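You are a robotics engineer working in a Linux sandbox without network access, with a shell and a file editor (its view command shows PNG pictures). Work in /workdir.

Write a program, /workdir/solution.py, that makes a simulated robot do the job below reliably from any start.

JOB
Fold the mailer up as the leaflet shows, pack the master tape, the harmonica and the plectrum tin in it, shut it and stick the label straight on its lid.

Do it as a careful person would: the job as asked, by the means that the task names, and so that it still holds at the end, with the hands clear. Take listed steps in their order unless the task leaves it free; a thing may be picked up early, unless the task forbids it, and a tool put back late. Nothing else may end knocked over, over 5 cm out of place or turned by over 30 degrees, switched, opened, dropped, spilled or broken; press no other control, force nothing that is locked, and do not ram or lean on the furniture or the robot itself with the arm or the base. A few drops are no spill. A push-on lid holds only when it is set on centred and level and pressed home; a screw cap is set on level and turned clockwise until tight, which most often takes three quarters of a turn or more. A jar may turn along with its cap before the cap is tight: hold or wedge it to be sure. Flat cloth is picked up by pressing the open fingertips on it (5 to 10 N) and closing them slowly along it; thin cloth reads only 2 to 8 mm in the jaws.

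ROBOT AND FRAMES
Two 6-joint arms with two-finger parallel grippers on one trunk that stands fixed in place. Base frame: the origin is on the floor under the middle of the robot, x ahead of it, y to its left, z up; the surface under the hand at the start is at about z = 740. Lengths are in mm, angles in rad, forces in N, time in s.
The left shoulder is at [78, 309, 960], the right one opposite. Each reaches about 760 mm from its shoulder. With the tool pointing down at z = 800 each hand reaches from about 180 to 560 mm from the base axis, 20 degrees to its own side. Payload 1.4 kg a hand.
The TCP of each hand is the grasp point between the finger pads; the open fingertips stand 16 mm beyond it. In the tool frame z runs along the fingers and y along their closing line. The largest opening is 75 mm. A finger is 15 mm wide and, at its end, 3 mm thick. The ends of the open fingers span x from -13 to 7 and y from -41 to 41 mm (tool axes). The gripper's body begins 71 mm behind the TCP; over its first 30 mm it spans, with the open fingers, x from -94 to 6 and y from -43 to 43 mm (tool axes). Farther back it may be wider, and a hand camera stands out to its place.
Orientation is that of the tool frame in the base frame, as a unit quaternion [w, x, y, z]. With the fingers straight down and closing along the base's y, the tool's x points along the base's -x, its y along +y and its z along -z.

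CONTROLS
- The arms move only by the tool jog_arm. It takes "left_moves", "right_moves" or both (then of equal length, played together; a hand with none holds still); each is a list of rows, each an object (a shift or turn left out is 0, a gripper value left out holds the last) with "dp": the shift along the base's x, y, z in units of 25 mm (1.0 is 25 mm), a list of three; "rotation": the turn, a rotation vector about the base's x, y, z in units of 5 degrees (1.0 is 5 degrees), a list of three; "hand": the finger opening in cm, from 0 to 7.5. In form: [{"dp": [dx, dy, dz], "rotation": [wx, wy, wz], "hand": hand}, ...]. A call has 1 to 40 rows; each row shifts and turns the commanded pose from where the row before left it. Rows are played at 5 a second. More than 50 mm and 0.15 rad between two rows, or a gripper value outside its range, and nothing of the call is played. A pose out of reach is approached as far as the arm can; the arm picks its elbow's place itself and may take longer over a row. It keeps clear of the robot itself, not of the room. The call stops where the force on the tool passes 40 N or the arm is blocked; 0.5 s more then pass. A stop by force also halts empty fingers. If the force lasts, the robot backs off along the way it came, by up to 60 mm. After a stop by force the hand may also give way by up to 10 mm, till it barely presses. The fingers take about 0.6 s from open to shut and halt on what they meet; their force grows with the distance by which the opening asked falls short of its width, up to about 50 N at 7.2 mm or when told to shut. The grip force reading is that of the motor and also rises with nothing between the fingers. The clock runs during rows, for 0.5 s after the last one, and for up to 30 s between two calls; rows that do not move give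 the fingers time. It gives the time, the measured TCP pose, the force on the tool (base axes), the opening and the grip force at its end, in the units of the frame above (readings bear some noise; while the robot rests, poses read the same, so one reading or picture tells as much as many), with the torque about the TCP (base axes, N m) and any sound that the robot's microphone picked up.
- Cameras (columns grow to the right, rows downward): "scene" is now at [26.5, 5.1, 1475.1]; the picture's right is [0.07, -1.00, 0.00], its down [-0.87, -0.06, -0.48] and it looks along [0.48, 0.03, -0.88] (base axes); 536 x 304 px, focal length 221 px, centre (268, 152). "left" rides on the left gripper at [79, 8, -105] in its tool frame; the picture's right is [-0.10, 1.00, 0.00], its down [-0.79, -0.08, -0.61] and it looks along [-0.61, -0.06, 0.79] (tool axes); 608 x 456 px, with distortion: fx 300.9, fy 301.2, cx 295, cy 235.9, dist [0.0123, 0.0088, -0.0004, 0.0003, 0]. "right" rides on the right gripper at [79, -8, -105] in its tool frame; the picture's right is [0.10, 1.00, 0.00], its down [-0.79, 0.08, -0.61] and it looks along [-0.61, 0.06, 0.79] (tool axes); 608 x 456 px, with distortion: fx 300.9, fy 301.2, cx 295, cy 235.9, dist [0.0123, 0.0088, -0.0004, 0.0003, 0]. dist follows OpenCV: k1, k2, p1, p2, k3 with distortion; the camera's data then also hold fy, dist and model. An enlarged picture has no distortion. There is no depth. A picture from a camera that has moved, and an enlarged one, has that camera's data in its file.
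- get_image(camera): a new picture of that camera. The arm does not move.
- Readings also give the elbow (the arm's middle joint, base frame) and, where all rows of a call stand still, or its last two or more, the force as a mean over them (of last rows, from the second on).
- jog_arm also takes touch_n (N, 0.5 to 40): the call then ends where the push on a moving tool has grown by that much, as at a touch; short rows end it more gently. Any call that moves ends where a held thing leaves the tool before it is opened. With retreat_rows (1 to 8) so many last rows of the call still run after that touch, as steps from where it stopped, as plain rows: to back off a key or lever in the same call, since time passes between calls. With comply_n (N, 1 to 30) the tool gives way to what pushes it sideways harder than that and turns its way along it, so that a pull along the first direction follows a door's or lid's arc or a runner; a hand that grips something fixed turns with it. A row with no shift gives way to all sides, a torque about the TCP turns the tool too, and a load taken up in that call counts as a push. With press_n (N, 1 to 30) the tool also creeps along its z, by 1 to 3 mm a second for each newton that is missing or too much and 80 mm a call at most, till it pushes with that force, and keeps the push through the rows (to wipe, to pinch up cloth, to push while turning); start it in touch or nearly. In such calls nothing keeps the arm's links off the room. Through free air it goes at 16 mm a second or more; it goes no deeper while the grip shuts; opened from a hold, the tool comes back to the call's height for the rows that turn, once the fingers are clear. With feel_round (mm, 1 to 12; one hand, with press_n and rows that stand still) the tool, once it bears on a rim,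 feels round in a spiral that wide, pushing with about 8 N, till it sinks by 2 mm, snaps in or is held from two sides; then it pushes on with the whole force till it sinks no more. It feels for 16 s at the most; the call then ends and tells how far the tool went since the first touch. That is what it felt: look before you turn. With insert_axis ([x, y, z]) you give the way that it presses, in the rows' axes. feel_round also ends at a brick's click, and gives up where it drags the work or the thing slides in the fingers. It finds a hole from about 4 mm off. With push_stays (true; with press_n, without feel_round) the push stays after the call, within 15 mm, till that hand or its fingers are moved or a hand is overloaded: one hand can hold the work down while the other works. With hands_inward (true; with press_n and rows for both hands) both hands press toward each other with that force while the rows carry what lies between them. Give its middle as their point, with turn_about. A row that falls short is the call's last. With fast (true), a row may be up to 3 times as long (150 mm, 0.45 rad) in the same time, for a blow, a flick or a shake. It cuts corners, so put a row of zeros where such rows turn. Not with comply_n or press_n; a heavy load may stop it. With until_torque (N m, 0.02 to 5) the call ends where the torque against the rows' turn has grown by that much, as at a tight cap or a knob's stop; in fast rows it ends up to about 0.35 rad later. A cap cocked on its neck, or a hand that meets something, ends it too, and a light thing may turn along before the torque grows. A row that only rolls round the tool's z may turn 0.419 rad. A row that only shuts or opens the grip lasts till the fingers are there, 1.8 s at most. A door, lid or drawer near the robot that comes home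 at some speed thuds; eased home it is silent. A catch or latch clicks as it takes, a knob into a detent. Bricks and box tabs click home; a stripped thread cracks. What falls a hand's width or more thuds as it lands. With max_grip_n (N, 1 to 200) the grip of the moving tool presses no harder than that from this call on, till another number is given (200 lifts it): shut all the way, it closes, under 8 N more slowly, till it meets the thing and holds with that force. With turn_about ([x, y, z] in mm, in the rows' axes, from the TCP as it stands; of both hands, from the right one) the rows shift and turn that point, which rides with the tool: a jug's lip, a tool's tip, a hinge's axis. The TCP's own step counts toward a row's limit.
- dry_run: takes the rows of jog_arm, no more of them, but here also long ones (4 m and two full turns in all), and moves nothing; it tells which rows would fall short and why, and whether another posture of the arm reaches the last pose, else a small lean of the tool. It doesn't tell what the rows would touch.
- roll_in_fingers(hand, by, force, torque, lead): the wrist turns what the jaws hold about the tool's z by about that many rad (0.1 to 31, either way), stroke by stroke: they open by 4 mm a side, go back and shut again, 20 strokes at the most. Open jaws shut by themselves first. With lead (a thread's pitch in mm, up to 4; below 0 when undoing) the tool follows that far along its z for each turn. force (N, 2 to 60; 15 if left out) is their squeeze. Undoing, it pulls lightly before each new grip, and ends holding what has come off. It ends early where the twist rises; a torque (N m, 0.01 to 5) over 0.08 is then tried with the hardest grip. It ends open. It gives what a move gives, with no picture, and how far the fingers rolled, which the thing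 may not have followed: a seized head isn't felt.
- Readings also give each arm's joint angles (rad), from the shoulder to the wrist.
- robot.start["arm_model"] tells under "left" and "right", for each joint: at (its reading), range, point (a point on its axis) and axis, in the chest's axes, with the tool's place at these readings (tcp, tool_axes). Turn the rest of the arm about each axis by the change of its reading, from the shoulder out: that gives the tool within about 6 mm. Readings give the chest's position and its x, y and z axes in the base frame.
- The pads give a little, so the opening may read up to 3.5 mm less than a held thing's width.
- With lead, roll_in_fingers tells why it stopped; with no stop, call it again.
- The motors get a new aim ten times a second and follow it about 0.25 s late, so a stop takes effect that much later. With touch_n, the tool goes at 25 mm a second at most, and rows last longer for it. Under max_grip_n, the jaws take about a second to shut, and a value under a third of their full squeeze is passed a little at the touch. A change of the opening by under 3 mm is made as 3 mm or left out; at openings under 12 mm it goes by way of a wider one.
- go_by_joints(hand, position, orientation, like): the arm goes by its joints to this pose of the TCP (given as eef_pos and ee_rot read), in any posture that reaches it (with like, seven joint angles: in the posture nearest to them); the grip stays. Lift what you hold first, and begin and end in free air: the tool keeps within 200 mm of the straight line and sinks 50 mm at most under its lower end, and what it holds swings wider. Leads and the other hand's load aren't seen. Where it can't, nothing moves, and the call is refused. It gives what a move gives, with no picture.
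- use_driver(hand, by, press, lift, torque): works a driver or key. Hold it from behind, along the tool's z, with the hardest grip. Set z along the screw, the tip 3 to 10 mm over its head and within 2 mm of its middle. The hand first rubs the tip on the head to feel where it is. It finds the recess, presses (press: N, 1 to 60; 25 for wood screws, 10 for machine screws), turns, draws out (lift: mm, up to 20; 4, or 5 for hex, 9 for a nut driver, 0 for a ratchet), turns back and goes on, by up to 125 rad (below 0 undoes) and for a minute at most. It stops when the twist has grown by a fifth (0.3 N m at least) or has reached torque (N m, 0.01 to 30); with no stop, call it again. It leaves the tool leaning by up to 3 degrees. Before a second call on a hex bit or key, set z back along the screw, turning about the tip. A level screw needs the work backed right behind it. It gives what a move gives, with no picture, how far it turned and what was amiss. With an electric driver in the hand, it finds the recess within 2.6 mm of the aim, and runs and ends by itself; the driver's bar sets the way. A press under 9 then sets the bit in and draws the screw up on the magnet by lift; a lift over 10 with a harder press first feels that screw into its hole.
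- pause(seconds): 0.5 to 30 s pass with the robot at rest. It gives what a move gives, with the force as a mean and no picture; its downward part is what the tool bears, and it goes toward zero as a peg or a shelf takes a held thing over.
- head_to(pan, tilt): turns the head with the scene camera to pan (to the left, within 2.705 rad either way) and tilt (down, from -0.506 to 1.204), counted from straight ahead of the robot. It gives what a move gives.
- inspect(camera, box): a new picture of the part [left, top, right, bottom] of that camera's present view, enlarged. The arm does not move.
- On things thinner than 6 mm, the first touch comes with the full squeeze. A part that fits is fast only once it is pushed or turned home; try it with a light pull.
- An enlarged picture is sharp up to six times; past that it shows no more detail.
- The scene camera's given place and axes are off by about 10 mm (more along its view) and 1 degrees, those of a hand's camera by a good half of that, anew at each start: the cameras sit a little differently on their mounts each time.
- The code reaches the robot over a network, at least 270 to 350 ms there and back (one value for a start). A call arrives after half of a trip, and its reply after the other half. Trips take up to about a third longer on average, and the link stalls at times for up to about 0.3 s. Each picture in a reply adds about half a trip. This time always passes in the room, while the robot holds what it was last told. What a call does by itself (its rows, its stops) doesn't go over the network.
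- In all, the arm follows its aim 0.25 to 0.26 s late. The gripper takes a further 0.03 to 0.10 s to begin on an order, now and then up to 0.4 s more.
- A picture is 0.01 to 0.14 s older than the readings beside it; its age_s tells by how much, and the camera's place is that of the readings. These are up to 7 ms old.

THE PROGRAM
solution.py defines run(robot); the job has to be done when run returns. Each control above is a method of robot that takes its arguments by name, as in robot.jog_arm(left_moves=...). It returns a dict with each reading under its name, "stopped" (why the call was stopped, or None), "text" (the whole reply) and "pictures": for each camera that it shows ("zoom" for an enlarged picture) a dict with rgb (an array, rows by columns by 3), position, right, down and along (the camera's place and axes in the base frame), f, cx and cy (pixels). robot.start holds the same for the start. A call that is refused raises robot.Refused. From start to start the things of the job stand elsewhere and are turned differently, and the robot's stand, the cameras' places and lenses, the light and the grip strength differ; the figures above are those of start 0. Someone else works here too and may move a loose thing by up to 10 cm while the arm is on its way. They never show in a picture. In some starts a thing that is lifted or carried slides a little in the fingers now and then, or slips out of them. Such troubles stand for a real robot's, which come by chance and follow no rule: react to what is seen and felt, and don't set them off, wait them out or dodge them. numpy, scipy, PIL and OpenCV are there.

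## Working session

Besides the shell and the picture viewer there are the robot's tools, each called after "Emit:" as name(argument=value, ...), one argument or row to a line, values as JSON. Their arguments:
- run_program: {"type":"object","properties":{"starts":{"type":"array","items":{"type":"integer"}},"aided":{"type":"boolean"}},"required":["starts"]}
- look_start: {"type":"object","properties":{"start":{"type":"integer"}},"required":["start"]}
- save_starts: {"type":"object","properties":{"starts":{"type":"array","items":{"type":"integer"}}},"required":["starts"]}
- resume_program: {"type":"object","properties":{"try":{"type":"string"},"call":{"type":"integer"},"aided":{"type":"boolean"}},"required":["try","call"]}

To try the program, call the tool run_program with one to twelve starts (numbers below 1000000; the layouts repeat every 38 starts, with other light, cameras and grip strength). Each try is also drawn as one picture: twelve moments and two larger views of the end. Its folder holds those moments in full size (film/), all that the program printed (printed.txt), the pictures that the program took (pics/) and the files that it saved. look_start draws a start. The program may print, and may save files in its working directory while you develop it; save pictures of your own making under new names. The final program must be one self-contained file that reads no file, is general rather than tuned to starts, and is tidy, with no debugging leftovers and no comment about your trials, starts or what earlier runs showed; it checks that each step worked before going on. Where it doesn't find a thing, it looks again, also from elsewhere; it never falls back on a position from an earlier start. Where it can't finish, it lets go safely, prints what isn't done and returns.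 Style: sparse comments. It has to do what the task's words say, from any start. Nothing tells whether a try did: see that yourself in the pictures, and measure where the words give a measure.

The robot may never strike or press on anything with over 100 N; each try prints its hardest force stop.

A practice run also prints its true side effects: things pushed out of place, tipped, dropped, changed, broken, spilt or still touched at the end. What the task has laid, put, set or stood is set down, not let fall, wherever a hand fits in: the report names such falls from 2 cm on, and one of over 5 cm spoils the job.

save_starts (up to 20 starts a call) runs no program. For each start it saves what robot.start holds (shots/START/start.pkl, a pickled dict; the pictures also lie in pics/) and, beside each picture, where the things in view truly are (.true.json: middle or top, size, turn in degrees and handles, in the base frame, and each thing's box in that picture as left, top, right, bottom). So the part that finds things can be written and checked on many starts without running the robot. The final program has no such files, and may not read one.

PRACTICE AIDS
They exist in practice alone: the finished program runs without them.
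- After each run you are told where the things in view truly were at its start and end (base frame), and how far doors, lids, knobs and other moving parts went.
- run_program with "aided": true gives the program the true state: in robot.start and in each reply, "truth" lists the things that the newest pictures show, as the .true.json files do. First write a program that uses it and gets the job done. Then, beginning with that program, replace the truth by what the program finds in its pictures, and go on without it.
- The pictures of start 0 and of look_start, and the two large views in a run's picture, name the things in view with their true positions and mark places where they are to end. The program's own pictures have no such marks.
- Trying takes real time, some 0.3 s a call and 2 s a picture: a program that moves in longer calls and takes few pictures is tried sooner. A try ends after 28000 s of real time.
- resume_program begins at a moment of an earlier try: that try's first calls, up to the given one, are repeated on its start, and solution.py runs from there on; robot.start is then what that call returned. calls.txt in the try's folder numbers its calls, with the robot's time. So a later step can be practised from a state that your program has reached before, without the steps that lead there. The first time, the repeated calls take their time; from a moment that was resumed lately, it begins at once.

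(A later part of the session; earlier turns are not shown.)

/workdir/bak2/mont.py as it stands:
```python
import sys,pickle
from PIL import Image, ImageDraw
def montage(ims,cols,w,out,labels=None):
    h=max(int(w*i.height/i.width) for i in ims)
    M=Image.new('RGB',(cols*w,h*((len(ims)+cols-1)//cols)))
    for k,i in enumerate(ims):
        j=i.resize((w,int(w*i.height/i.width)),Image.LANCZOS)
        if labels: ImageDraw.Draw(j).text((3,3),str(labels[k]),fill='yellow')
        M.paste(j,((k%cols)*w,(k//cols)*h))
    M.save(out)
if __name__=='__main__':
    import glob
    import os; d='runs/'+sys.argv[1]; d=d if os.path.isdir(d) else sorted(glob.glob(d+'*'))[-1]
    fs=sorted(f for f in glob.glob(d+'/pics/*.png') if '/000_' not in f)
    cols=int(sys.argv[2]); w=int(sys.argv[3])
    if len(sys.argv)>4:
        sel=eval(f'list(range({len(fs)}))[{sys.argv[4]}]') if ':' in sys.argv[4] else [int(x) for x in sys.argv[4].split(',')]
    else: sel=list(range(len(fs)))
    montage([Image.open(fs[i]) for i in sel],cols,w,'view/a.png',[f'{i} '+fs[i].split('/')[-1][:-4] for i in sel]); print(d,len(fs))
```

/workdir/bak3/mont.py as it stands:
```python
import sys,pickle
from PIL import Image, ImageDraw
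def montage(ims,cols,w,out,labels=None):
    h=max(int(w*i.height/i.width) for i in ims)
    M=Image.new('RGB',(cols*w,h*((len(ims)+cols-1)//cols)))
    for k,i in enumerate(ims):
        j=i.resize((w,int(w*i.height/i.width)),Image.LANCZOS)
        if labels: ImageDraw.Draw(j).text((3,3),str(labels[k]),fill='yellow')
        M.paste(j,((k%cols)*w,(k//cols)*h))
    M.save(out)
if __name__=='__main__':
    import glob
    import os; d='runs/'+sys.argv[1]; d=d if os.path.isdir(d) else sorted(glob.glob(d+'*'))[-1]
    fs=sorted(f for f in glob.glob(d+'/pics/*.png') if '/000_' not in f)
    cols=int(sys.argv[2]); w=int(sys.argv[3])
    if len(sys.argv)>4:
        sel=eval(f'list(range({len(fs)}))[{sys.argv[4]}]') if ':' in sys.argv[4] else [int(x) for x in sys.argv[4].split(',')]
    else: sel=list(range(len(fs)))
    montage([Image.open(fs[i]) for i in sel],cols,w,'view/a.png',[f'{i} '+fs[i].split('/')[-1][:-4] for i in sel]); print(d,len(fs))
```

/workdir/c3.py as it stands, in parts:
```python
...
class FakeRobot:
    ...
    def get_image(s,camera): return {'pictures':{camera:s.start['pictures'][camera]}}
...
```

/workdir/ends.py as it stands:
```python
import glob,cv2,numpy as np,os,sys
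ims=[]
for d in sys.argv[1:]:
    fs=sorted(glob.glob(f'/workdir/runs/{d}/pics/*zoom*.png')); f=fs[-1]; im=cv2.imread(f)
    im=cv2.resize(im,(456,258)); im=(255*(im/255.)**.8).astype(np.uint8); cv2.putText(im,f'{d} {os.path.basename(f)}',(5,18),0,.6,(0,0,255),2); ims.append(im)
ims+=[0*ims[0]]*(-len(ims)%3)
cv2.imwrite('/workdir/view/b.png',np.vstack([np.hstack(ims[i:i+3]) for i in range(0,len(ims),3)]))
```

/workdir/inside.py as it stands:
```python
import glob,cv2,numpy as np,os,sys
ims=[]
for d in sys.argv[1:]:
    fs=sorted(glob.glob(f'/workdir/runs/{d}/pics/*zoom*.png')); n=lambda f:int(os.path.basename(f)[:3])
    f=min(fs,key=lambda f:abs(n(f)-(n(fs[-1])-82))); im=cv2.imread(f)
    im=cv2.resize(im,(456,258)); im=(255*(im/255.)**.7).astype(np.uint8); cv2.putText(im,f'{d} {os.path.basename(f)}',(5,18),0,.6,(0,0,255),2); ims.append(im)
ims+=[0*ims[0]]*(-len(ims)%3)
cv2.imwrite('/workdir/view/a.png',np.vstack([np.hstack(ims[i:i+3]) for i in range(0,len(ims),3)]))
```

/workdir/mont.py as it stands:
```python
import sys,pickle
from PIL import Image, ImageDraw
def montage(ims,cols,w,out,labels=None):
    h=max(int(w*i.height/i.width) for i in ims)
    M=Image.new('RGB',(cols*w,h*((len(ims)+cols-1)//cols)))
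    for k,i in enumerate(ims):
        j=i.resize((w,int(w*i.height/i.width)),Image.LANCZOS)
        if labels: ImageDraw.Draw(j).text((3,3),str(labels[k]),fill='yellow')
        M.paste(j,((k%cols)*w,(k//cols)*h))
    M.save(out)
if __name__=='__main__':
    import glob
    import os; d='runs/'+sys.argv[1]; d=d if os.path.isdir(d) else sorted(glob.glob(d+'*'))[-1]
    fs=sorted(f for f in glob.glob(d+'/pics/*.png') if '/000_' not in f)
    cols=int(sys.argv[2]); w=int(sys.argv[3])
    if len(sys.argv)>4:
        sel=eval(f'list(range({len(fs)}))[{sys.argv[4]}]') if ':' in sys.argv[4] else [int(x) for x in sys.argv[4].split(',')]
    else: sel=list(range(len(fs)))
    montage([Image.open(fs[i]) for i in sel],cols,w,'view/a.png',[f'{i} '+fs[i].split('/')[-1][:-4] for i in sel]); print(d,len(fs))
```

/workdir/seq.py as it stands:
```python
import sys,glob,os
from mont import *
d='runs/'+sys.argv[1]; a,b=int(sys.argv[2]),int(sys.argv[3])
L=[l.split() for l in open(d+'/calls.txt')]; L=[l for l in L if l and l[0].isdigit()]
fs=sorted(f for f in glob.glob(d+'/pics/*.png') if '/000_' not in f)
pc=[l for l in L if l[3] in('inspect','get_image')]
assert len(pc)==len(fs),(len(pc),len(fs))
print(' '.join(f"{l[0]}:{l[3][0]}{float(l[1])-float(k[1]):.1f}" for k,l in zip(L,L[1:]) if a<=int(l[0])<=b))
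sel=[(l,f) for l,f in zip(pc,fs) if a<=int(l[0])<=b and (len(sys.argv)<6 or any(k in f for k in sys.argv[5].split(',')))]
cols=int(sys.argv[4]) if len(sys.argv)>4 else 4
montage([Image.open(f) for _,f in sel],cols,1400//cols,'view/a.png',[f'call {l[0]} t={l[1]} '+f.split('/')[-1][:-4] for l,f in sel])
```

```bash
cd /workdir; R=$(ls runs | grep ^091_); python3 ends.py $R; python3 inside.py $R; python3 - <<'E'
import cv2,numpy as np
a,b=cv2.imread('view/a.png'),cv2.imread('view/b.png')
cv2.imwrite('view/c.png',cv2.resize(np.hstack([a,b]),None,fx=.56,fy=.56,interpolation=cv2.INTER_AREA))
E
sed -n '/^def hold_front/,$p' task.py
```

```text
def hold_front(rig, m, a, force):
    """Pinch the front wall, hold it upright and press the mailer on the table by it."""
    go(rig, m, a, front_grasp(m, a, 55), 36, rest=1)
    confirm(rig, m)
    rig.move({a: front_grasp(m, a)}, speed=12, rest=1)
    rig.grip(a, 0, 3)
    check_pinch(a, 'front wall')
    m.angles['front'] = 88
    rig.move({a: front_grasp(m, a)}, push={a: DOWN * force}, speed=4, rest=1)
    log('front pinch', a.opening, rig.angles())


def release(rig, a, opening, back):
    rig.move({}, push={a: 0 * UP}, grip={a: opening}, rest=2)
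    rig.move({a: backed(a.aim, back)}, speed=20)


def side_wall(a, *angles):
    return {name + a.hand[0].upper(): angle for name, angle in zip(('outer', 'top', 'inner', 'fear', 'bear'), angles)}


def side_angles(m, a):
    return [m.angles.get(name, 0) for name in side_wall(a, 0, 0, 0)]


def roll_side_wall(rig, m, a):
    """Stand the wall up, then let one finger roll its inner half over while the other backs the outer half."""
    F, way, (outer, top, inner) = side_frame(m, a), -a.side, side_angles(m, a)
    y, m.clicks = -14 * way, rig.clicks

    def jaws(angle, lean, opening, _):
        ridge = polar(90, 71) + polar(90 + angle / 2, 6.8)
        return placed(F, ridge + polar(90 + angle, 50, y, 1.5), flap_axes(lean, 25, 0, way), (1, way * opening / 2, 16))
    steps = ROLL
    if top + inner < 40:
        go(rig, m, a, over_edge(F, way, 145.4, 0), 0)
        get_under(rig, a, F, way, 145.4, 0, outer)
        sweep(rig, a, F, way, [(28, 134, 0, 58, 24, .5), (48, 128, y, 62, 22, .8),
                               (70, 124, y, 60, 22, 1), (90, 121, y, 54, 25, 1)], speed=14)
    else:
        steps = steps[2:]
        go(rig, m, a, pose(100 * F[:3, 0]) @ jaws(*steps[0]), 74)
    rig.move({a: [jaws(*s) for s in steps]}, grip={a: [s[2] for s in steps]}, push={a: [DOWN * s[3] for s in steps]}, speed=7, spin=4)
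    log('rolled', a.opening, rig.angles())
    rig.grip(a, 0, 4)
    log('squeezed', a.opening, rig.angles())
    if a.opening < 5:
        raise Failed('the %s wall is not in the jaws' % a.hand)


def astride(m, a, z, lean=0):
    """The jaws over this arm's side wall, tilted so that the gripper's rail comes down on its top."""
    return placed(side_frame(m, a), (-3.4, -16 * a.side, z), flap_axes(lean, 41, 0, -a.side), (6, 0, 16))


def latch_side_wall(rig, m, a):
    """Squeeze the wall together, then press its top flat and rock the hand until both tabs have clicked."""
    def latched():
        return rig.clicks >= m.clicks + 2
    for _ in range(3):
        rig.grip(a, 25, 2)
        rig.move({a: astride(m, a, 22)}, push={a: 0 * UP}, speed=8, rest=1)
        rig.grip(a, 0, 4)
        log('again', a.opening, rig.angles())
        rig.grip(a, 0, 2, max_grip_n=3)
        a.contact = RAIL
        rig.move({a: astride(m, a, 14)}, push={a: DOWN * 6}, speed=5)
        for lean in (0, -4, -8, -8) * 4:
            rig.move({a: astride(m, a, 9, lean)}, push={a: DOWN * 18}, speed=5, rest=3)
            log('latch', lean, a.opening, rig.clicks - m.clicks, rig.angles())
            if latched():
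                break
        rig.move({a: astride(m, a, 9)}, push={a: DOWN * 12}, grip={a: 0}, rest=3, max_grip_n=200)
        if latched():
            m.angles.update(side_wall(a, 90, 90, 90, 90, 90), front=87, back=86)
            m.latched.append(a.hand)
            m.doubts = []
            return
    raise Failed('the %s wall did not click home' % a.hand)


def make_side_wall(rig, m, a):
    outer, top, _ = side_angles(m, a)
    m.doubts = [side_wall(a, *angles) for angles in ((0, 0, 0), (40, 0, 0), (48, 0, 75), (52, 35, 70), (90, 90, 90))]
    if min(outer, top) < 60:
        roll_side_wall(rig, m, a)
    else:
        take_wall(rig, m, a)
    latch_side_wall(rig, m, a)


def over_wall(m, a):
    return pose(m.T[:3, :3] @ (0, -55, 90)) @ astride(m, a, 14)


def take_wall(rig, m, a):
    go(rig, m, a, over_wall(m, a), 34, rest=1)
    confirm(rig, m)
    rig.move({a: astride(m, a, 14)}, speed=12, rest=1)
    rig.grip(a, 0, 4)
    a.contact = RAIL


def leave_wall(rig, m, a):
    rig.move({a: astride(m, a, 14)}, push={a: 0 * UP}, speed=8)
    a.contact = TIP
    rig.grip(a, 34, 2)
    rig.move({a: over_wall(m, a)}, speed=20)


def shift_by_wall(rig, m, a, goal):
    if a.contact is not RAIL:
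        take_wall(rig, m, a)
    rig.move({a: astride(m, a, 11)}, push={a: 0 * UP})
    m.T = goal
    rig.move({a: astride(m, a, 11)}, speed=12, spin=4)
    rig.move({a: astride(m, a, 9)}, push={a: DOWN * 13}, rest=1)


def straighten_back(rig, m, a, x=-10):
    """Push the back wall upright from behind."""
    F, way = side_frame(m, a), -a.side

    def at(angle, x=x, lean=76, twist=7):
        y, _, z = polar(angle, 48, 0, 1.5)
        return placed(F, (x, (56.5 + y) * way, z), flap_axes(lean, twist, 4, way), (6, 0, 16))
    start = m.angles['back'] - 21
    go(rig, m, a, at(start, 45, 62, 16), 0)
    rig.move({a: [at(start, 15), at(start), at(80), at(94)]}, push={a: [0 * UP, 0 * UP, -m.T[:3, 1], -2.5 * m.T[:3, 1]]}, speed=8, rest=8)
    log('straight', rig.angles())
    rig.move({a: [at(85), at(76), at(68)]}, push={a: [-m.T[:3, 1], 0 * UP]}, speed=4)
    rig.move({a: [at(68, 15), at(68, 45, 62, 16)]}, speed=15)
    m.angles['back'] = 83
    log('straight', rig.angles())
```

View /workdir/view/c.png

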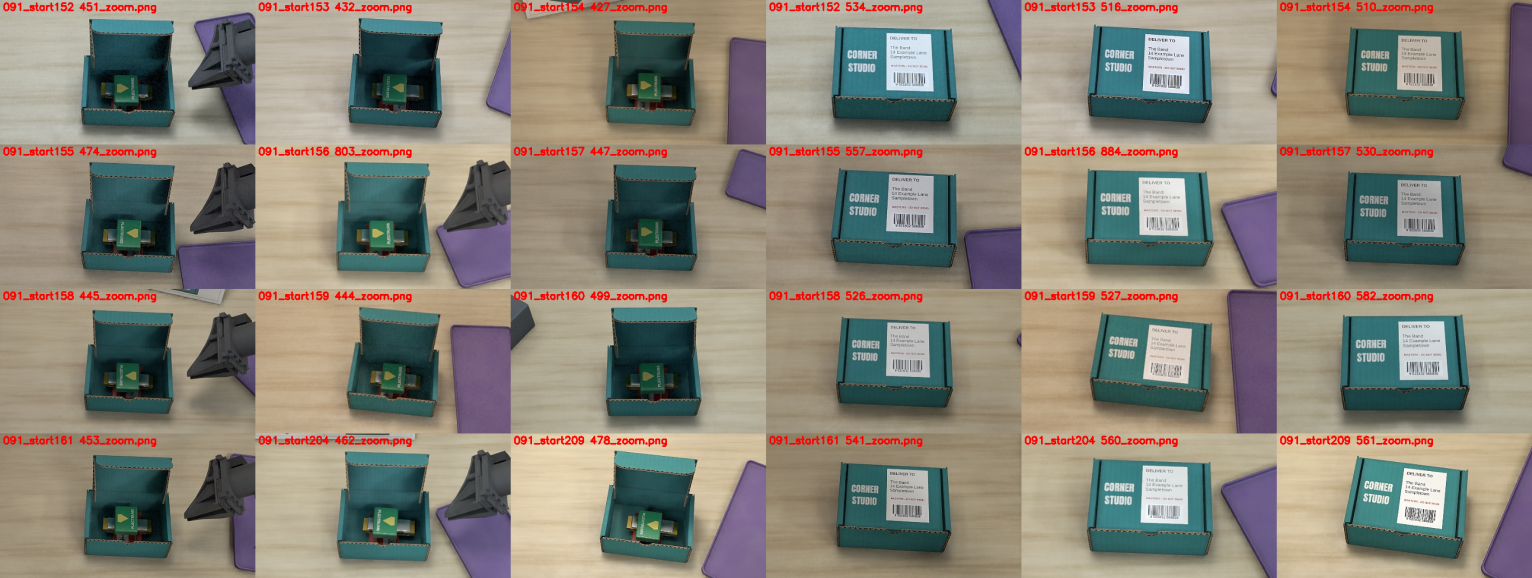

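```bash
cd /workdir && a=$(awk '$2>330 {print $1; exit}' runs/091_start156/calls.txt); b=$(awk '$2>1330 {print $1; exit}' runs/091_start156/calls.txt); echo $a $b; python3 seq.py 091_start156 $a $b 6 zoom | head -c 3500
```

```text
145 553
145:j3.5 146:j1.5 147:j4.5 148:j8.9 149:j8.9 150:j6.0 151:j3.7 152:j2.7 153:j4.0 154:j3.6 155:i0.3 156:g0.5 157:g0.6 158:j7.3 159:i0.5 160:g0.5 161:g0.6 162:j2.9 163:j2.2 164:j5.3 165:j2.6 166:j3.1 167:i0.3 168:g0.6 169:g0.6 170:j5.6 171:j4.4 172:i0.4 173:g0.6 174:g0.6 175:j2.7 176:j4.5 177:j1.9 178:j4.3 179:j2.6 180:j1.5 181:j2.4 182:j9.0 183:j8.9 184:j5.4 185:j3.3 186:j4.0 187:j2.7 188:j1.3 189:j5.8 190:i0.4 191:g0.5 192:g0.6 193:j20.2 194:j6.2 195:i0.3 196:g0.6 197:g0.6 198:j3.0 199:j2.0 200:j5.0 201:j1.7 202:j1.2 203:j3.4 204:j3.9 205:i0.3 206:g0.6 207:g0.5 208:j4.4 209:i0.4 210:g0.5 211:g0.5 212:j3.2 213:j2.1 214:j1.9 215:j2.9 216:j1.9 217:j7.9 218:j2.9 219:j2.3 220:j1.9 221:j7.7 222:j3.0 223:j2.2 224:j5.5 225:j2.1 226:j2.1 227:j4.2 228:j1.5 229:j2.0 230:j1.3 231:j1.3 232:j3.5 233:j1.4 234:j4.0 235:j5.5 236:j1.9 237:j2.2 238:j1.2 239:j2.0 240:j2.0 241:j1.5 242:j2.1 243:j2.2 244:j1.6 245:j1.7 246:j1.7 247:j1.8 248:j1.7 249:j1.6 250:j1.7 251:j1.9 252:j1.7 253:j1.6 254:j1.7 255:j1.9 256:j2.3 257:j1.7 258:j1.6 259:j1.9 260:j1.4 261:j2.4 262:j2.1 263:j1.8 264:j1.6 265:j2.0 266:j1.8 267:j1.6 268:j1.7 269:j1.8 270:j1.7 271:j1.6 272:j1.7 273:j1.9 274:j1.7 275:j1.7 276:j2.2 277:j2.5 278:j2.2 279:j1.8 280:j1.7 281:j1.8 282:j1.5 283:j1.9 284:j2.5 285:j1.5 286:j1.6 287:j2.0 288:j1.7 289:j1.7 290:j1.7 291:j1.9 292:j1.6 293:j1.7 294:j1.7 295:j1.9 296:j1.8 297:j2.1 298:j1.7 299:j1.8 300:j1.7 301:j1.7 302:j1.6 303:j1.9 304:j2.2 305:j2.3 306:j2.3 307:j2.3 308:g1.1 309:j2.8 310:g1.1 311:j4.9 312:i0.5 313:g0.5 314:g0.6 315:j11.5 316:j5.4 317:i0.4 318:g0.5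 319:g0.6 320:j3.1 321:j1.9 322:j3.1 323:j1.7 324:j1.2 325:j3.5 326:j3.9 327:i0.4 328:g0.5 329:g0.6 330:j4.5 331:i0.3 332:g0.5 333:g0.6 334:j3.5 335:j1.9 336:j1.9 337:j3.5 338:j11.3 339:j6.7 340:j6.2 341:j2.5 342:j2.2 343:j1.5 344:j1.4 345:j1.6 346:j1.7 347:j2.2 348:j1.7 349:j2.3 350:g1.1 351:j2.7 352:g1.1 353:j4.5 354:j3.3 355:j3.4 356:i0.3 357:g0.6 358:g0.6 359:j12.4 360:i0.4 361:g0.5 362:g0.6 363:j3.2 364:j1.8 365:j2.0 366:j4.1 367:j11.4 368:j6.6 369:j6.3 370:j2.6 371:j2.0 372:j1.5 373:j1.5 374:j2.6 375:j1.6 376:j2.4 377:j1.6 378:j2.3 379:g1.2 380:j2.7 381:g1.1 382:j5.3 383:i0.4 384:g0.5 385:g0.6 386:j12.5 387:j5.3 388:i0.4 389:g0.6 390:g0.5 391:j3.2 392:j2.0 393:j2.6 394:j1.7 395:j1.3 396:j3.3 397:j4.2 398:i0.3 399:g0.6 400:g0.5 401:j4.5 402:i0.4 403:g0.6 404:g0.5 405:j3.5 406:j1.8 407:j1.9 408:j3.3 409:j11.3 410:j6.7 411:j1.4 412:j1.9 413:j2.0 414:j1.7 415:j1.5 416:j2.1 417:j1.6 418:j1.7 419:j1.7 420:j1.8 421:j1.7 422:j1.6 423:j1.7 424:j1.9 425:j1.6 426:j1.7 427:j1.7 428:j1.9 429:j1.9 430:j1.6 431:j1.7 432:j1.9 433:j1.7 434:j1.7 435:j2.1 436:j1.4 437:j1.3 438:j2.2 439:j1.6 440:j1.7 441:j1.7 442:j2.0 443:j1.7 444:j1.6 445:j1.7 446:j2.1 447:j1.6 448:j1.7 449:j1.7 450:j2.0 451:j1.7 452:j1.8 453:j1.6 454:j2.1 455:j2.1 456:j1.3 457:j1.6 458:j2.2 459:j1.4 460:j1.3 461:j2.1 462:j1.8 463:j1.6 464:j1.7 465:j1.9 466:j1.6 467:j1.8 468:j1.8 469:j1.8 470:j1.7 471:j1.7 472:j1.6 473:j2.0 474:j1.7 475:j1.6 476:j1.8 477:j1.8 478:j2.1 479:j2.4 480:j2.3 481:j2.3 482:g1.1 483:j2.7 484:g1.1 485:j7.5 486:j3.3 487:j3.3 488:i0.4 489:g0.5 490:g0.6 491:j12.8 492:i0.4 493:g0.6 494:g0.6 495:j3.3 496:j2.0 497:j1.9 498:j3.9 499:j11.3 500:j6.7 501:j1.5 502:j1.8 503:j2.1 504:j1.4 505:j1.5 506:j2.7 507:j1.8 508:j2.3 509:j1.7 510:j2.3 511:g1.1 512:j2.8 513:g1.1 514:j5.3 515:i0.3 516:g0.5 517:g0.6 518:j12.4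 519:j5.3 520:i0.4 521:g0.5 522:g0.6 523:j3.1 524:j1.9 525:j2.7 526:j1.7 527:j1.3 528:j3.3 529:j4.2 530:i0.4 531:g0.5 532:g0.
```

View /workdir/view/a.png

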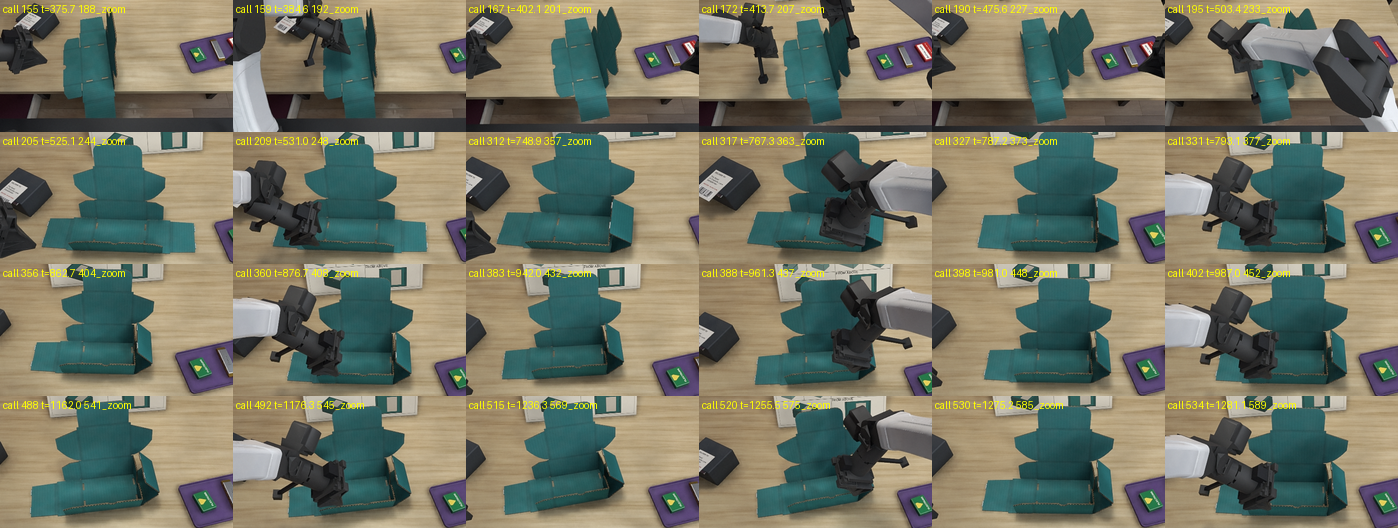

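```bash
cd /workdir && python3 - <<'E'
import cv2,numpy as np
d='runs/091_start156/pics/'
fs=['244_zoom','357_zoom','373_zoom','404_zoom','541_zoom','585_zoom']
t=[]
for f in fs:
    im=cv2.imread(d+f+'.png'); h,w=im.shape[:2]; im=im[int(h*.3):,int(w*.42):int(w*.86)]; im=cv2.resize(im,(466,420),interpolation=cv2.INTER_CUBIC); im=(255*(im/255.)**.7).astype('u1'); cv2.putText(im,f,(4,18),0,.6,(0,0,255),2); t.append(im)
cv2.imwrite('view/a.png',np.vstack([np.hstack(t[:3]),np.hstack(t[3:])]))
E
python3 seq.py 091_start156 530 600 6 zoom >/tmp/x; head -c 900 /tmp/x; python3 - <<'E'
import cv2,numpy as np
d='/workdir/runs/091_start156/pics/'
fs=['244_zoom','357_zoom','373_zoom','404_zoom','541_zoom','585_zoom']
t=[]
for f in fs:
    im=cv2.imread(d+f+'.png'); h,w=im.shape[:2]; im=im[int(h*.3):,int(w*.42):int(w*.86)]; im=cv2.resize(im,(466,420),interpolation=cv2.INTER_CUBIC); im=(255*(im/255.)**.7).astype('u1'); cv2.putText(im,f,(4,18),0,.6,(0,0,255),2); t.append(im)
cv2.imwrite('/workdir/view/a.png',np.vstack([np.hstack(t[:3]),np.hstack(t[3:])]))
E
sed -n '/^def fold_ears/,/^def front_grasp/p' task.py; grep -n "ROLL =" -A3 task.py; grep -n "^def carry" -A28 task.py
```

```text
530:i0.4 531:g0.5 532:g0.6 533:j4.4 534:i0.4 535:g0.5 536:g0.6 537:j3.5 538:j2.0 539:j1.9 540:j3.6 541:j11.3 542:j6.7 543:j1.5 544:j1.8 545:j2.1 546:j1.4 547:j1.8 548:j2.1 549:j1.7 550:j1.6 551:j1.7 552:j2.1 553:j1.7 554:j1.7 555:j1.7 556:j2.3 557:j1.7 558:j1.7 559:j1.7 560:j1.8 561:j2.1 562:j1.5 563:j2.7 564:j1.6 565:j2.3 566:j1.9 567:i0.3 568:j3.6 569:j2.0 570:j7.9 571:j2.9 572:j2.4 573:j1.8 574:j7.7 575:j3.2 576:j2.6 577:j1.4 578:j2.1 579:j1.2 580:j1.2 581:j3.5 582:j1.6 583:j3.8 584:j5.6 585:j1.9 586:j2.1 587:j1.4 588:j1.9 589:j2.4 590:j1.5 591:j1.8 592:j2.1 593:j1.9 594:j1.4 595:j1.7 596:j2.1 597:g1.1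 598:j4.1 599:j2.9 600:j1.6
def fold_ears(rig, m, a):
    for end, name in ((-1, 'fear'), (1, 'bear')):
        if name + a.hand[0].upper() not in m.angles:
            fold_ear(rig, m, a, end)
            m.angles[name + a.hand[0].upper()] = 82


def front_grasp(m, a, back=0):
3:ROLL = [(22, 52, 40, 1), (45, 48, 74, 1), (70, 37, 74, 1.5), (90, 28, 68, 2),
4-        (112, 17, 58, 2), (135, 10, 46, 2), (158, 4, 29, 1), (178, 0, 11, 0)]
5-
6-
115:def carry(rig, m, path):
116-    """Slide the mailer along by its front wall."""
117-    R = rig.right
118-    F = crease(m.T, 0, -56.5, -90)
119-    grasp = inv(m.T) @ placed(F, polar(m.angles['front'], 44, 40), flap_axes(3, 26, 0, -1))
120-    above = pose(-45 * grasp[:3, 2]) @ grasp
121-    go(rig, m, R, m.T @ above, 40, rest=1)
122-    confirm(rig, m)
123-    rig.move({R: m.T @ grasp}, speed=12, rest=1)
124-    rig.grip(R, 0, 3)
125-    log('pinch', R.opening, rig.angles())
126-    check_pinch(R, 'front wall')
127-    rig.move({R: [B @ grasp for B in path]}, speed=15, spin=5, rest=1)
128-    m.T = path[-1]
129-    rig.grip(R, 36, 2)
130-    rig.move({R: m.T @ above})
131-
132-
133-def side_frame(m, a):
134-    """The crease of the side wall on this arm's side; y runs toward the lid on the right, toward the front on the left."""
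135-    return crease(m.T, -83.3 * a.side, 0, 90 + 90 * a.side)
136-
137-
138-def fold_ear(rig, m, a, end):
139-    F, way = side_frame(m, a), -a.side
140-    wall = m.angles['back' if end > 0 else 'front']
141-    root = 56.5 + 18 / np.tan(np.radians(wall))
142-
143-    def at(angle, r=37, behind=3):
```

View /workdir/view/a.png

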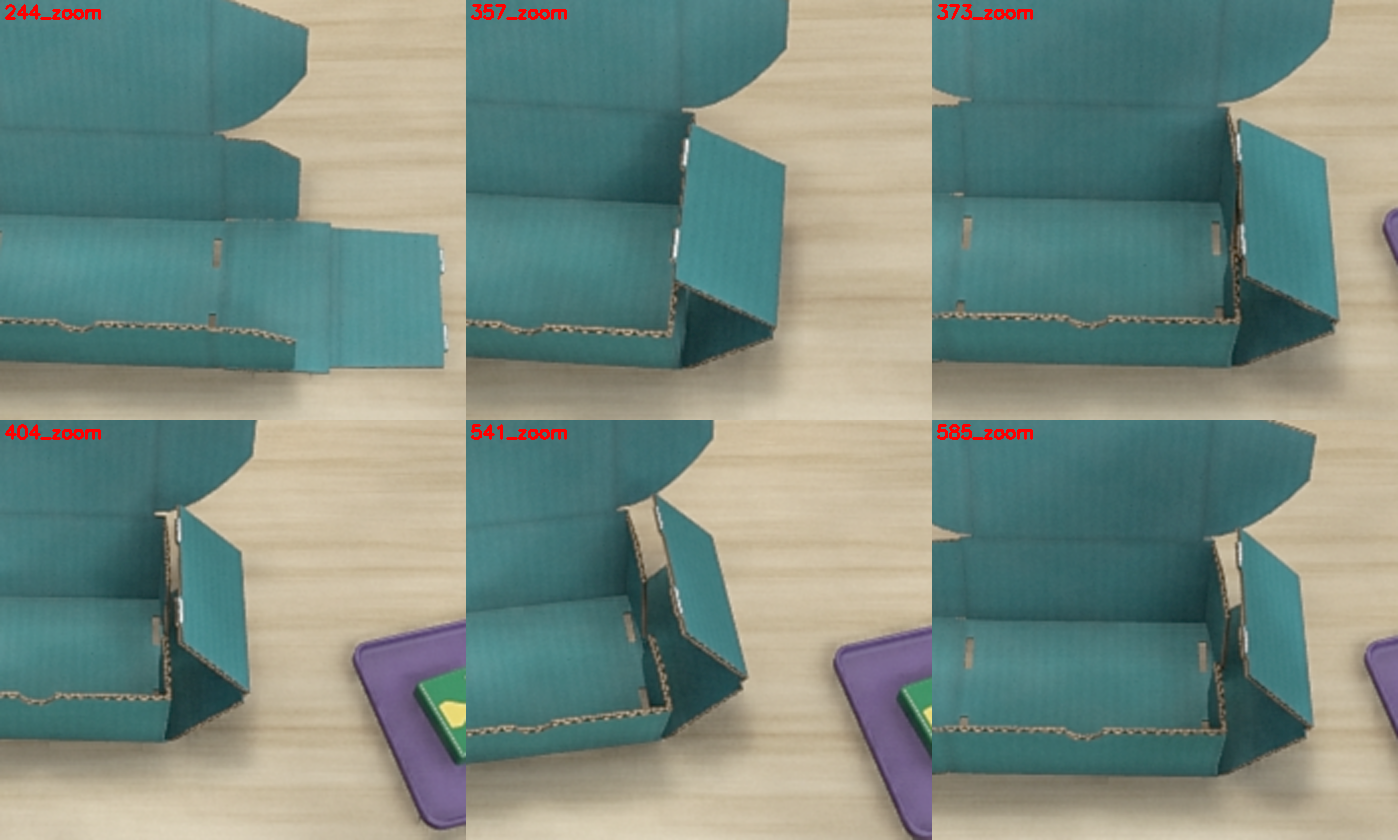

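```bash
cd /workdir && grep -n "def angles" -A12 dev2.py | head -30; grep -h "latch\|again\|squeezed\|rolled\|straight" runs/087_start13[0-3]/log.txt | head -24 | cut -c1-220; cat > solution.py <<'E'
import numpy as np
def show(r):
    t=r.get('truth') or []
    for x in (t.values() if isinstance(t,dict) else t):
        if 'mailer' in str(x.get('name')): print({k:v for k,v in x.items() if k not in('box','size','handles')})
    print({k:r[k] for k in r if k.startswith('right_') or k.startswith('left_')})
def run(robot):
    robot.get_image(camera='right'); robot.get_image(camera='left')
    robot.inspect(camera='scene',box=[200,90,360,210])
    show(robot.get_image(camera='scene'))
E
```

```text
43:    def angles(self):
44-        t=self.truth.get('mailer',{}); c=t.get('centre',[0,0,0])
45-        return (f"@{c[0]:.0f},{c[1]:.0f},{c[2]-741:.0f},{t.get('yaw',0):.0f} " if t.get('n',0)>=self.n-1 else '')+' '.join(f"{SHORT[n]}={t['now']}" for n, t in sorted(self.truth.items()) if 'now' in t and n in SHORT and t.get('n',0)>=self.n-1 and abs(t['now'])>.15)
46-    def dump(self):
47-        pickle.dump(self.rec,open('rec.pkl','wb')); pickle.dump(self.views,open('views.pkl','wb'))
48-    def checkpoint(self,tag,**extra):
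49-        d={k:v for k,v in self.__dict__.items() if k not in('robot','rec','views')}
50-        pickle.dump((d,extra),open(f'cp_{tag}.pkl','wb')); log('CHECKPOINT',tag,'call',self.n,'t',self.reply['time'])
51-    @classmethod
52-    def restore(cls,robot,run,tag):
53-        import glob
54-        d,extra=pickle.load(open(rundir(run)+f'/cp_{tag}.pkl','rb'))
55-        self=cls.__new__(cls); self.__dict__.update(d); self.robot=robot; self.rec=[]; self.views=[]
straight @419,-7,3,-92 back=92.4 front=91.0 fearL=-1.9 outerL=0.5 lid=-0.3 bearR=93.2 fearR=96.9 outerR=0.3
straight @419,-7,1,-92 back=81.9 front=88.3 fearL=-1.9 outerL=0.5 lid=-0.4 bearR=93.2 fearR=96.8 outerR=0.3
rolled 11.5 @419,-6,0,-92 back=82.1 front=88.4 fearL=-1.9 outerL=0.5 bearR=91.2 fearR=91.5 innerR=107.8 outerR=90.4 topR=68.7
squeezed 8.5 @419,-6,0,-92 back=82.5 front=88.0 fearL=-1.9 outerL=0.5 bearR=89.8 fearR=89.7 innerR=107.8 outerR=90.2 topR=72.3
again 8.2 @420,-6,0,-92 back=82.3 front=88.2 fearL=-1.9 outerL=0.5 bearR=89.7 fearR=89.7 innerR=111.7 outerR=90.1 topR=68.3
latch 0 9.2 0 @420,-6,0,-92 back=82.7 front=88.2 fearL=-1.9 outerL=0.5 bearR=89.5 fearR=89.5 innerR=104.2 outerR=89.8 topR=76.0
latch -4 10.5 2 @420,-6,0,-92 back=83.0 front=88.2 fearL=-1.9 outerL=0.5 bearR=90.1 fearR=89.7 innerR=100.0 outerR=90.1 topR=80.2
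rolled 20.2 @415,-116,2,-92 back=87.6 bearL=89.4 fearL=89.4 innerL=66.5 wingL=0.2 outerL=89.2 topL=96.3 bearR=89.6 fearR=89.6 innerR=102.1 outerR=90.0 topR=78.2
squeezed 19.8 @415,-117,2,-92 bearL=89.4 fearL=89.5 innerL=69.2 outerL=89.2 topL=94.3 bearR=89.6 fearR=89.6 innerR=102.1 outerR=90.1 topR=78.3
again 8.5 @420,-119,3,-95 bearL=89.5 fearL=89.5 innerL=108.9 outerL=89.9 topL=71.2 bearR=89.5 fearR=89.5 innerR=101.7 outerR=89.7 topR=78.6
latch 0 9.5 2 @420,-120,2,-95 bearL=89.5 fearL=89.5 innerL=97.2 outerL=89.8 topL=83.2 bearR=89.5 fearR=89.5 innerR=101.8 outerR=89.7 topR=78.5
straight @422,-3,4,-92 back=92.4 front=92.3 fearL=-0.7 outerL=0.6 lid=-0.3 bearR=87.4 fearR=98.4 outerR=0.3
straight @422,-3,1,-92 back=82.7 front=88.8 fearL=-0.7 outerL=0.6 lid=-0.3 bearR=87.4 fearR=98.4 outerR=0.3
rolled 11.6 @422,-2,0,-92 back=83.0 front=88.9 fearL=-0.7 outerL=0.6 bearR=89.6 fearR=90.8 innerR=107.4 outerR=90.1 topR=69.1
squeezed 8.6 @422,-2,0,-92 back=83.0 front=88.9 fearL=-0.7 outerL=0.6 bearR=89.6 fearR=89.6 innerR=110.6 outerR=90.0 topR=69.5
again 8.4 @422,-2,1,-91 back=82.8 front=88.9 fearL=-0.7 outerL=0.6 bearR=89.6 fearR=89.6 innerR=111.9 outerR=90.0 topR=68.1
latch 0 9.5 2 @422,-2,0,-92 back=85.1 front=88.8 fearL=-0.6 outerL=0.6 bearR=89.5 fearR=89.5 innerR=100.1 outerR=89.7 topR=80.2
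rolled 19.4 @419,-79,1,-93 back=88.0 bearL=89.5 fearL=89.5 innerL=73.4 wingL=0.2 outerL=89.5 topL=90.8 bearR=89.8 fearR=89.8 innerR=98.7 outerR=90.3 topR=81.7
squeezed 19.2 @419,-79,1,-93 bearL=89.5 fearL=89.5 innerL=75.0 outerL=89.5 topL=89.7 bearR=89.8 fearR=89.8 innerR=98.7 outerR=90.3 topR=81.7
again 8.9 @420,-78,1,-93 bearL=89.5 fearL=89.5 innerL=109.9 outerL=89.9 topL=70.2 bearR=89.5 fearR=89.5 innerR=98.6 outerR=90.0 topR=81.8
latch 0 9.7 2 @419,-78,1,-93 bearL=89.5 fearL=89.5 innerL=99.6 outerL=89.9 topL=80.7 bearR=89.5 fearR=89.5 innerR=98.6 outerR=90.0 topR=81.8
straight @434,-12,2,-92 back=92.4 front=90.0 fearL=-0.6 lid=-0.3 bearR=88.8 fearR=95.0
straight @434,-12,1,-92 back=82.2 front=88.5 fearL=-0.6 outerL=0.2 lid=-0.3 bearR=88.8 fearR=95.0
rolled 11.5 @434,-10,0,-92 back=82.2 front=88.7 fearL=-0.6 outerL=0.2 bearR=89.6 fearR=90.1 innerR=109.5 outerR=90.0 topR=67.7
```

Emit:
resume_program(
  try="091_start156",
  call=249,
  aided=true,
)

```text
start 156: the program ran to its end; ended at 634 s after 4 calls; force stops 1, the hardest at 40 N; side effects: post box front is still touched; post box right side is still touched; post box right inner is still touched; post box right roll is still touched; picture: runs/092_start156/film.png
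truly, at the start (base frame, mm): mailer middle [481.0, 92.0, 741.0], turned -72.0 degrees; master tape middle [472.0, -428.0, 752.0], turned 17.0 degrees; mailer inside top [485.0, 93.0, 743.0], turned -72.0 degrees; harmonica middle [449.0, -335.0, 753.0], turned 10.0 degrees; plectrum tin middle [428.0, -251.0, 752.0], turned 20.0 degrees; label middle [546.0, 451.0, 815.0], turned -119.0 degrees; purple post tray middle [451.0, -343.0, 746.0], turned 14.0 degrees; mailer right front ear middle [427.0, -36.0, 741.0], turned to -0.0 degrees (shut 90.0, open 0.0); mailer right inner wall middle [541.0, -95.0, 741.0], turned to 0.0 degrees (shut 90.0, open 0.0); mailer left inner wall middle [422.0, 279.0, 741.0], turned to 0.0 degrees (shut 90.0, open 0.0); mailer right wall top middle [529.0, -59.0, 741.0], turned to 0.0 degrees (shut 90.0, open 0.0); mailer right outer wall middle [517.0, -22.0, 741.0], turned to -0.0 degrees (shut 90.0, open 0.0); mailer left wall top middle [434.0, 242.0, 741.0], turned to 0.0 degrees (shut 90.0, open 0.0); mailer front wall middle [394.0, 64.0, 741.0], turned to 0.0 degrees (shut 90.0, open 0.0); label feeder middle [579.0, 433.0, 777.0], turned -119.0 degrees; mailer left front ear middle [363.0, 164.0, 741.0], turned to -0.0 degrees (shut 90.0, open 0.0)
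truly, at the end (base frame, mm): mailer middle [446.0, 117.0, 741.0], turned -89.0 degrees; master tape middle [472.0, -428.0, 752.0], turned 17.0 degrees; mailer inside top [450.0, 117.0, 743.0], turned -89.0 degrees; mailer right inner wall middle [446.0, 56.0, 789.0], turned to 108.4 degrees (shut 90.0, open 0.0); mailer right outer wall middle [447.0, 33.0, 777.0], turned to 89.2 degrees (shut 90.0, open 0.0); mailer right front ear middle [414.0, 37.0, 776.0], turned to 91.4 degrees (shut 90.0, open 0.0); mailer right wall top middle [447.0, 34.0, 815.0], turned to 37.5 degrees (shut 90.0, open 0.0); mailer front wall middle [388.0, 116.0, 777.0], turned to 88.1 degrees (shut 90.0, open 0.0); mailer right back ear middle [492.0, 37.0, 782.0], turned to 89.2 degrees (shut 90.0, open 0.0); mailer left front ear middle [386.0, 221.0, 776.0], turned to -0.4 degrees (shut 90.0, open 0.0); mailer back wall middle [515.0, 117.0, 775.0], turned to 68.7 degrees (shut 90.0, open 0.0); mailer left outer wall middle [444.0, 236.0, 742.0], turned to 0.2 degrees (shut 90.0, open 0.0); mailer right lid wing middle [549.0, 20.0, 858.0], turned to -0.0 degrees (shut 90.0, open 0.0); mailer left wall top middle [443.0, 274.0, 742.0], turned to 0.3 degrees (shut 90.0, open 0.0); mailer left back ear middle [513.0, 223.0, 773.0], turned to -0.8 degrees (shut 90.0, open 0.0); mailer lid middle [548.0, 118.0, 859.0], turned to -0.3 degrees (shut 90.0, open 0.0)
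truly, parts that move: mailer right front ear turns from 90 (shut) to 0 (open) degrees: -0 at the start, -12.4 to 159.1 on the way, 91.4 at the end; mailer right inner wall turns from 90 (shut) to 0 (open) degrees: 0 at the start, 0 to 117.2 on the way, 108.4 at the end; mailer left inner wall turns from 90 (shut) to 0 (open) degrees: 0 at the start, -0.1 to 0 on the way, -0.1 at the end; mailer right wall top turns from 90 (shut) to 0 (open) degrees: 0 at the start, -0.2 to 45.9 on the way, 37.5 at the end; mailer right outer wall turns from 90 (shut) to 0 (open) degrees: -0 at the start, -0 to 89.9 on the way, 89.2 at the end; mailer left wall top turns from 90 (shut) to 0 (open) degrees: 0 at the start, 0 to 1 on the way, 0.3 at the end; mailer front wall turns from 90 (shut) to 0 (open) degrees: 0 at the start, -0.1 to 141.1 on the way, 88.1 at the end; mailer left front ear turns from 90 (shut) to 0 (open) degrees: -0 at the start, -12.4 to 0.2 on the way, -0.4 at the end
117.0, 741.0], 'yaw': -89.0, 'tilt': 0, 'foot_top_z': [740.0, 743.0]}
{'name': 'mailer inside', 'top': [450.0, 117.0, 743.0], 'yaw': -89.0}
{'name': 'mailer right inner wall', 'centre': [446.0, 56.0, 789.0], 'moves': 'turns', 'axis': [-1.0, -0.01, 0.0], 'pivot': [447.0, 36.0, 818.0], 'now': 108.4, 'shut_open': [90.0, 0.0]}
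{'name': 'mailer right outer wall', 'centre': [447.0, 33.0, 777.0], 'moves': 'turns', 'axis': [-1.0, -0.01, 0.0], 'pivot': [447.0, 33.0, 741.0], 'now': 89.2, 'shut_open': [90.0, 0.0]}
{'name': 'mailer right front ear', 'centre': [414.0, 37.0, 776.0], 'moves': 'turns', 'axis': [-0.03, 0.0, 1.0], 'pivot': [389.0, 36.0, 778.0], 'now': 91.4, 'shut_open': [90.0, 0.0]}
{'name': 'mailer right wall top', 'centre': [447.0, 34.0, 815.0], 'moves': 'turns', 'axis': [-1.0, -0.01, 0.0], 'pivot': [447.0, 32.0, 812.0], 'now': 37.5, 'shut_open': [90.0, 0.0]}
{'name': 'mailer front wall', 'centre': [388.0, 116.0, 777.0], 'moves': 'turns', 'axis': [-0.01, 1.0, 0.0], 'pivot': [389.0, 116.0, 741.0], 'now': 88.1, 'shut_open': [90.0, 0.0]}
{'name': 'mailer right back ear', 'centre': [492.0, 37.0, 782.0], 'moves': 'turns', 'axis': [-0.36, 0.0, -0.93], 'pivot': [516.0, 38.0, 775.0], 'now': 89.2, 'shut_open': [90.0, 0.0]}
{'name': 'mailer left front ear', 'centre': [386.0, 221.0, 776.0], 'moves': 'turns', 'axis': [0.03, 0.0, -1.0], 'pivot': [387.0, 196.0, 778.0], 'now': -0.4, 'shut_open': [90.0, 0.0]}
{'name': 'mailer back wall', 'centre': [515.0, 117.0, 775.0], 'moves': 'turns', 'axis': [0.01, -1.0, 0.0], 'pivot': [502.0, 117.0, 741.0], 'now': 68.7, 'shut_open': [90.0, 0.0]}
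{'name': 'mailer left outer wall', 'centre': [444.0, 236.0, 742.0], 'moves': 'turns', 'axis': [1.0, 0.01, 0.0], 'pivot': [444.0, 200.0, 741.0], 'now': 0.2, 'shut_open': [90.0, 0.0]}
{'name': 'mailer right lid wing', 'centre': [549.0, 20.0, 858.0], 'moves': 'turns', 'axis': [-0.37, -0.01, -0.93], 'pivot': [548.0, 46.0, 857.0], 'now': -0.0, 'shut_open': [90.0, 0.0]}
{'name': 'mailer left wall top', 'centre': [443.0, 274.0, 742.0], 'moves': 'turns', 'axis': [1.0, 0.01, 0.0], 'pivot': [443.0, 271.0, 742.0], 'now': 0.3, 'shut_open': [90.0, 0.0]}
{'name': 'mailer left back ear', 'centre': [513.0, 223.0, 773.0], 'moves': 'turns', 'axis': [0.36, 0.0, 0.93], 'pivot': [514.0, 197.0, 775.0], 'now': -0.8, 'shut_open': [90.0, 0.0]}
{'name': 'mailer lid', 'centre': [548.0, 118.0, 859.0], 'moves': 'turns', 'axis': [0.01, -1.0, 0.0], 'pivot': [528.0, 118.0, 808.0], 'now': -0.3, 'shut_open': [90.0, 0.0]}
{}
```

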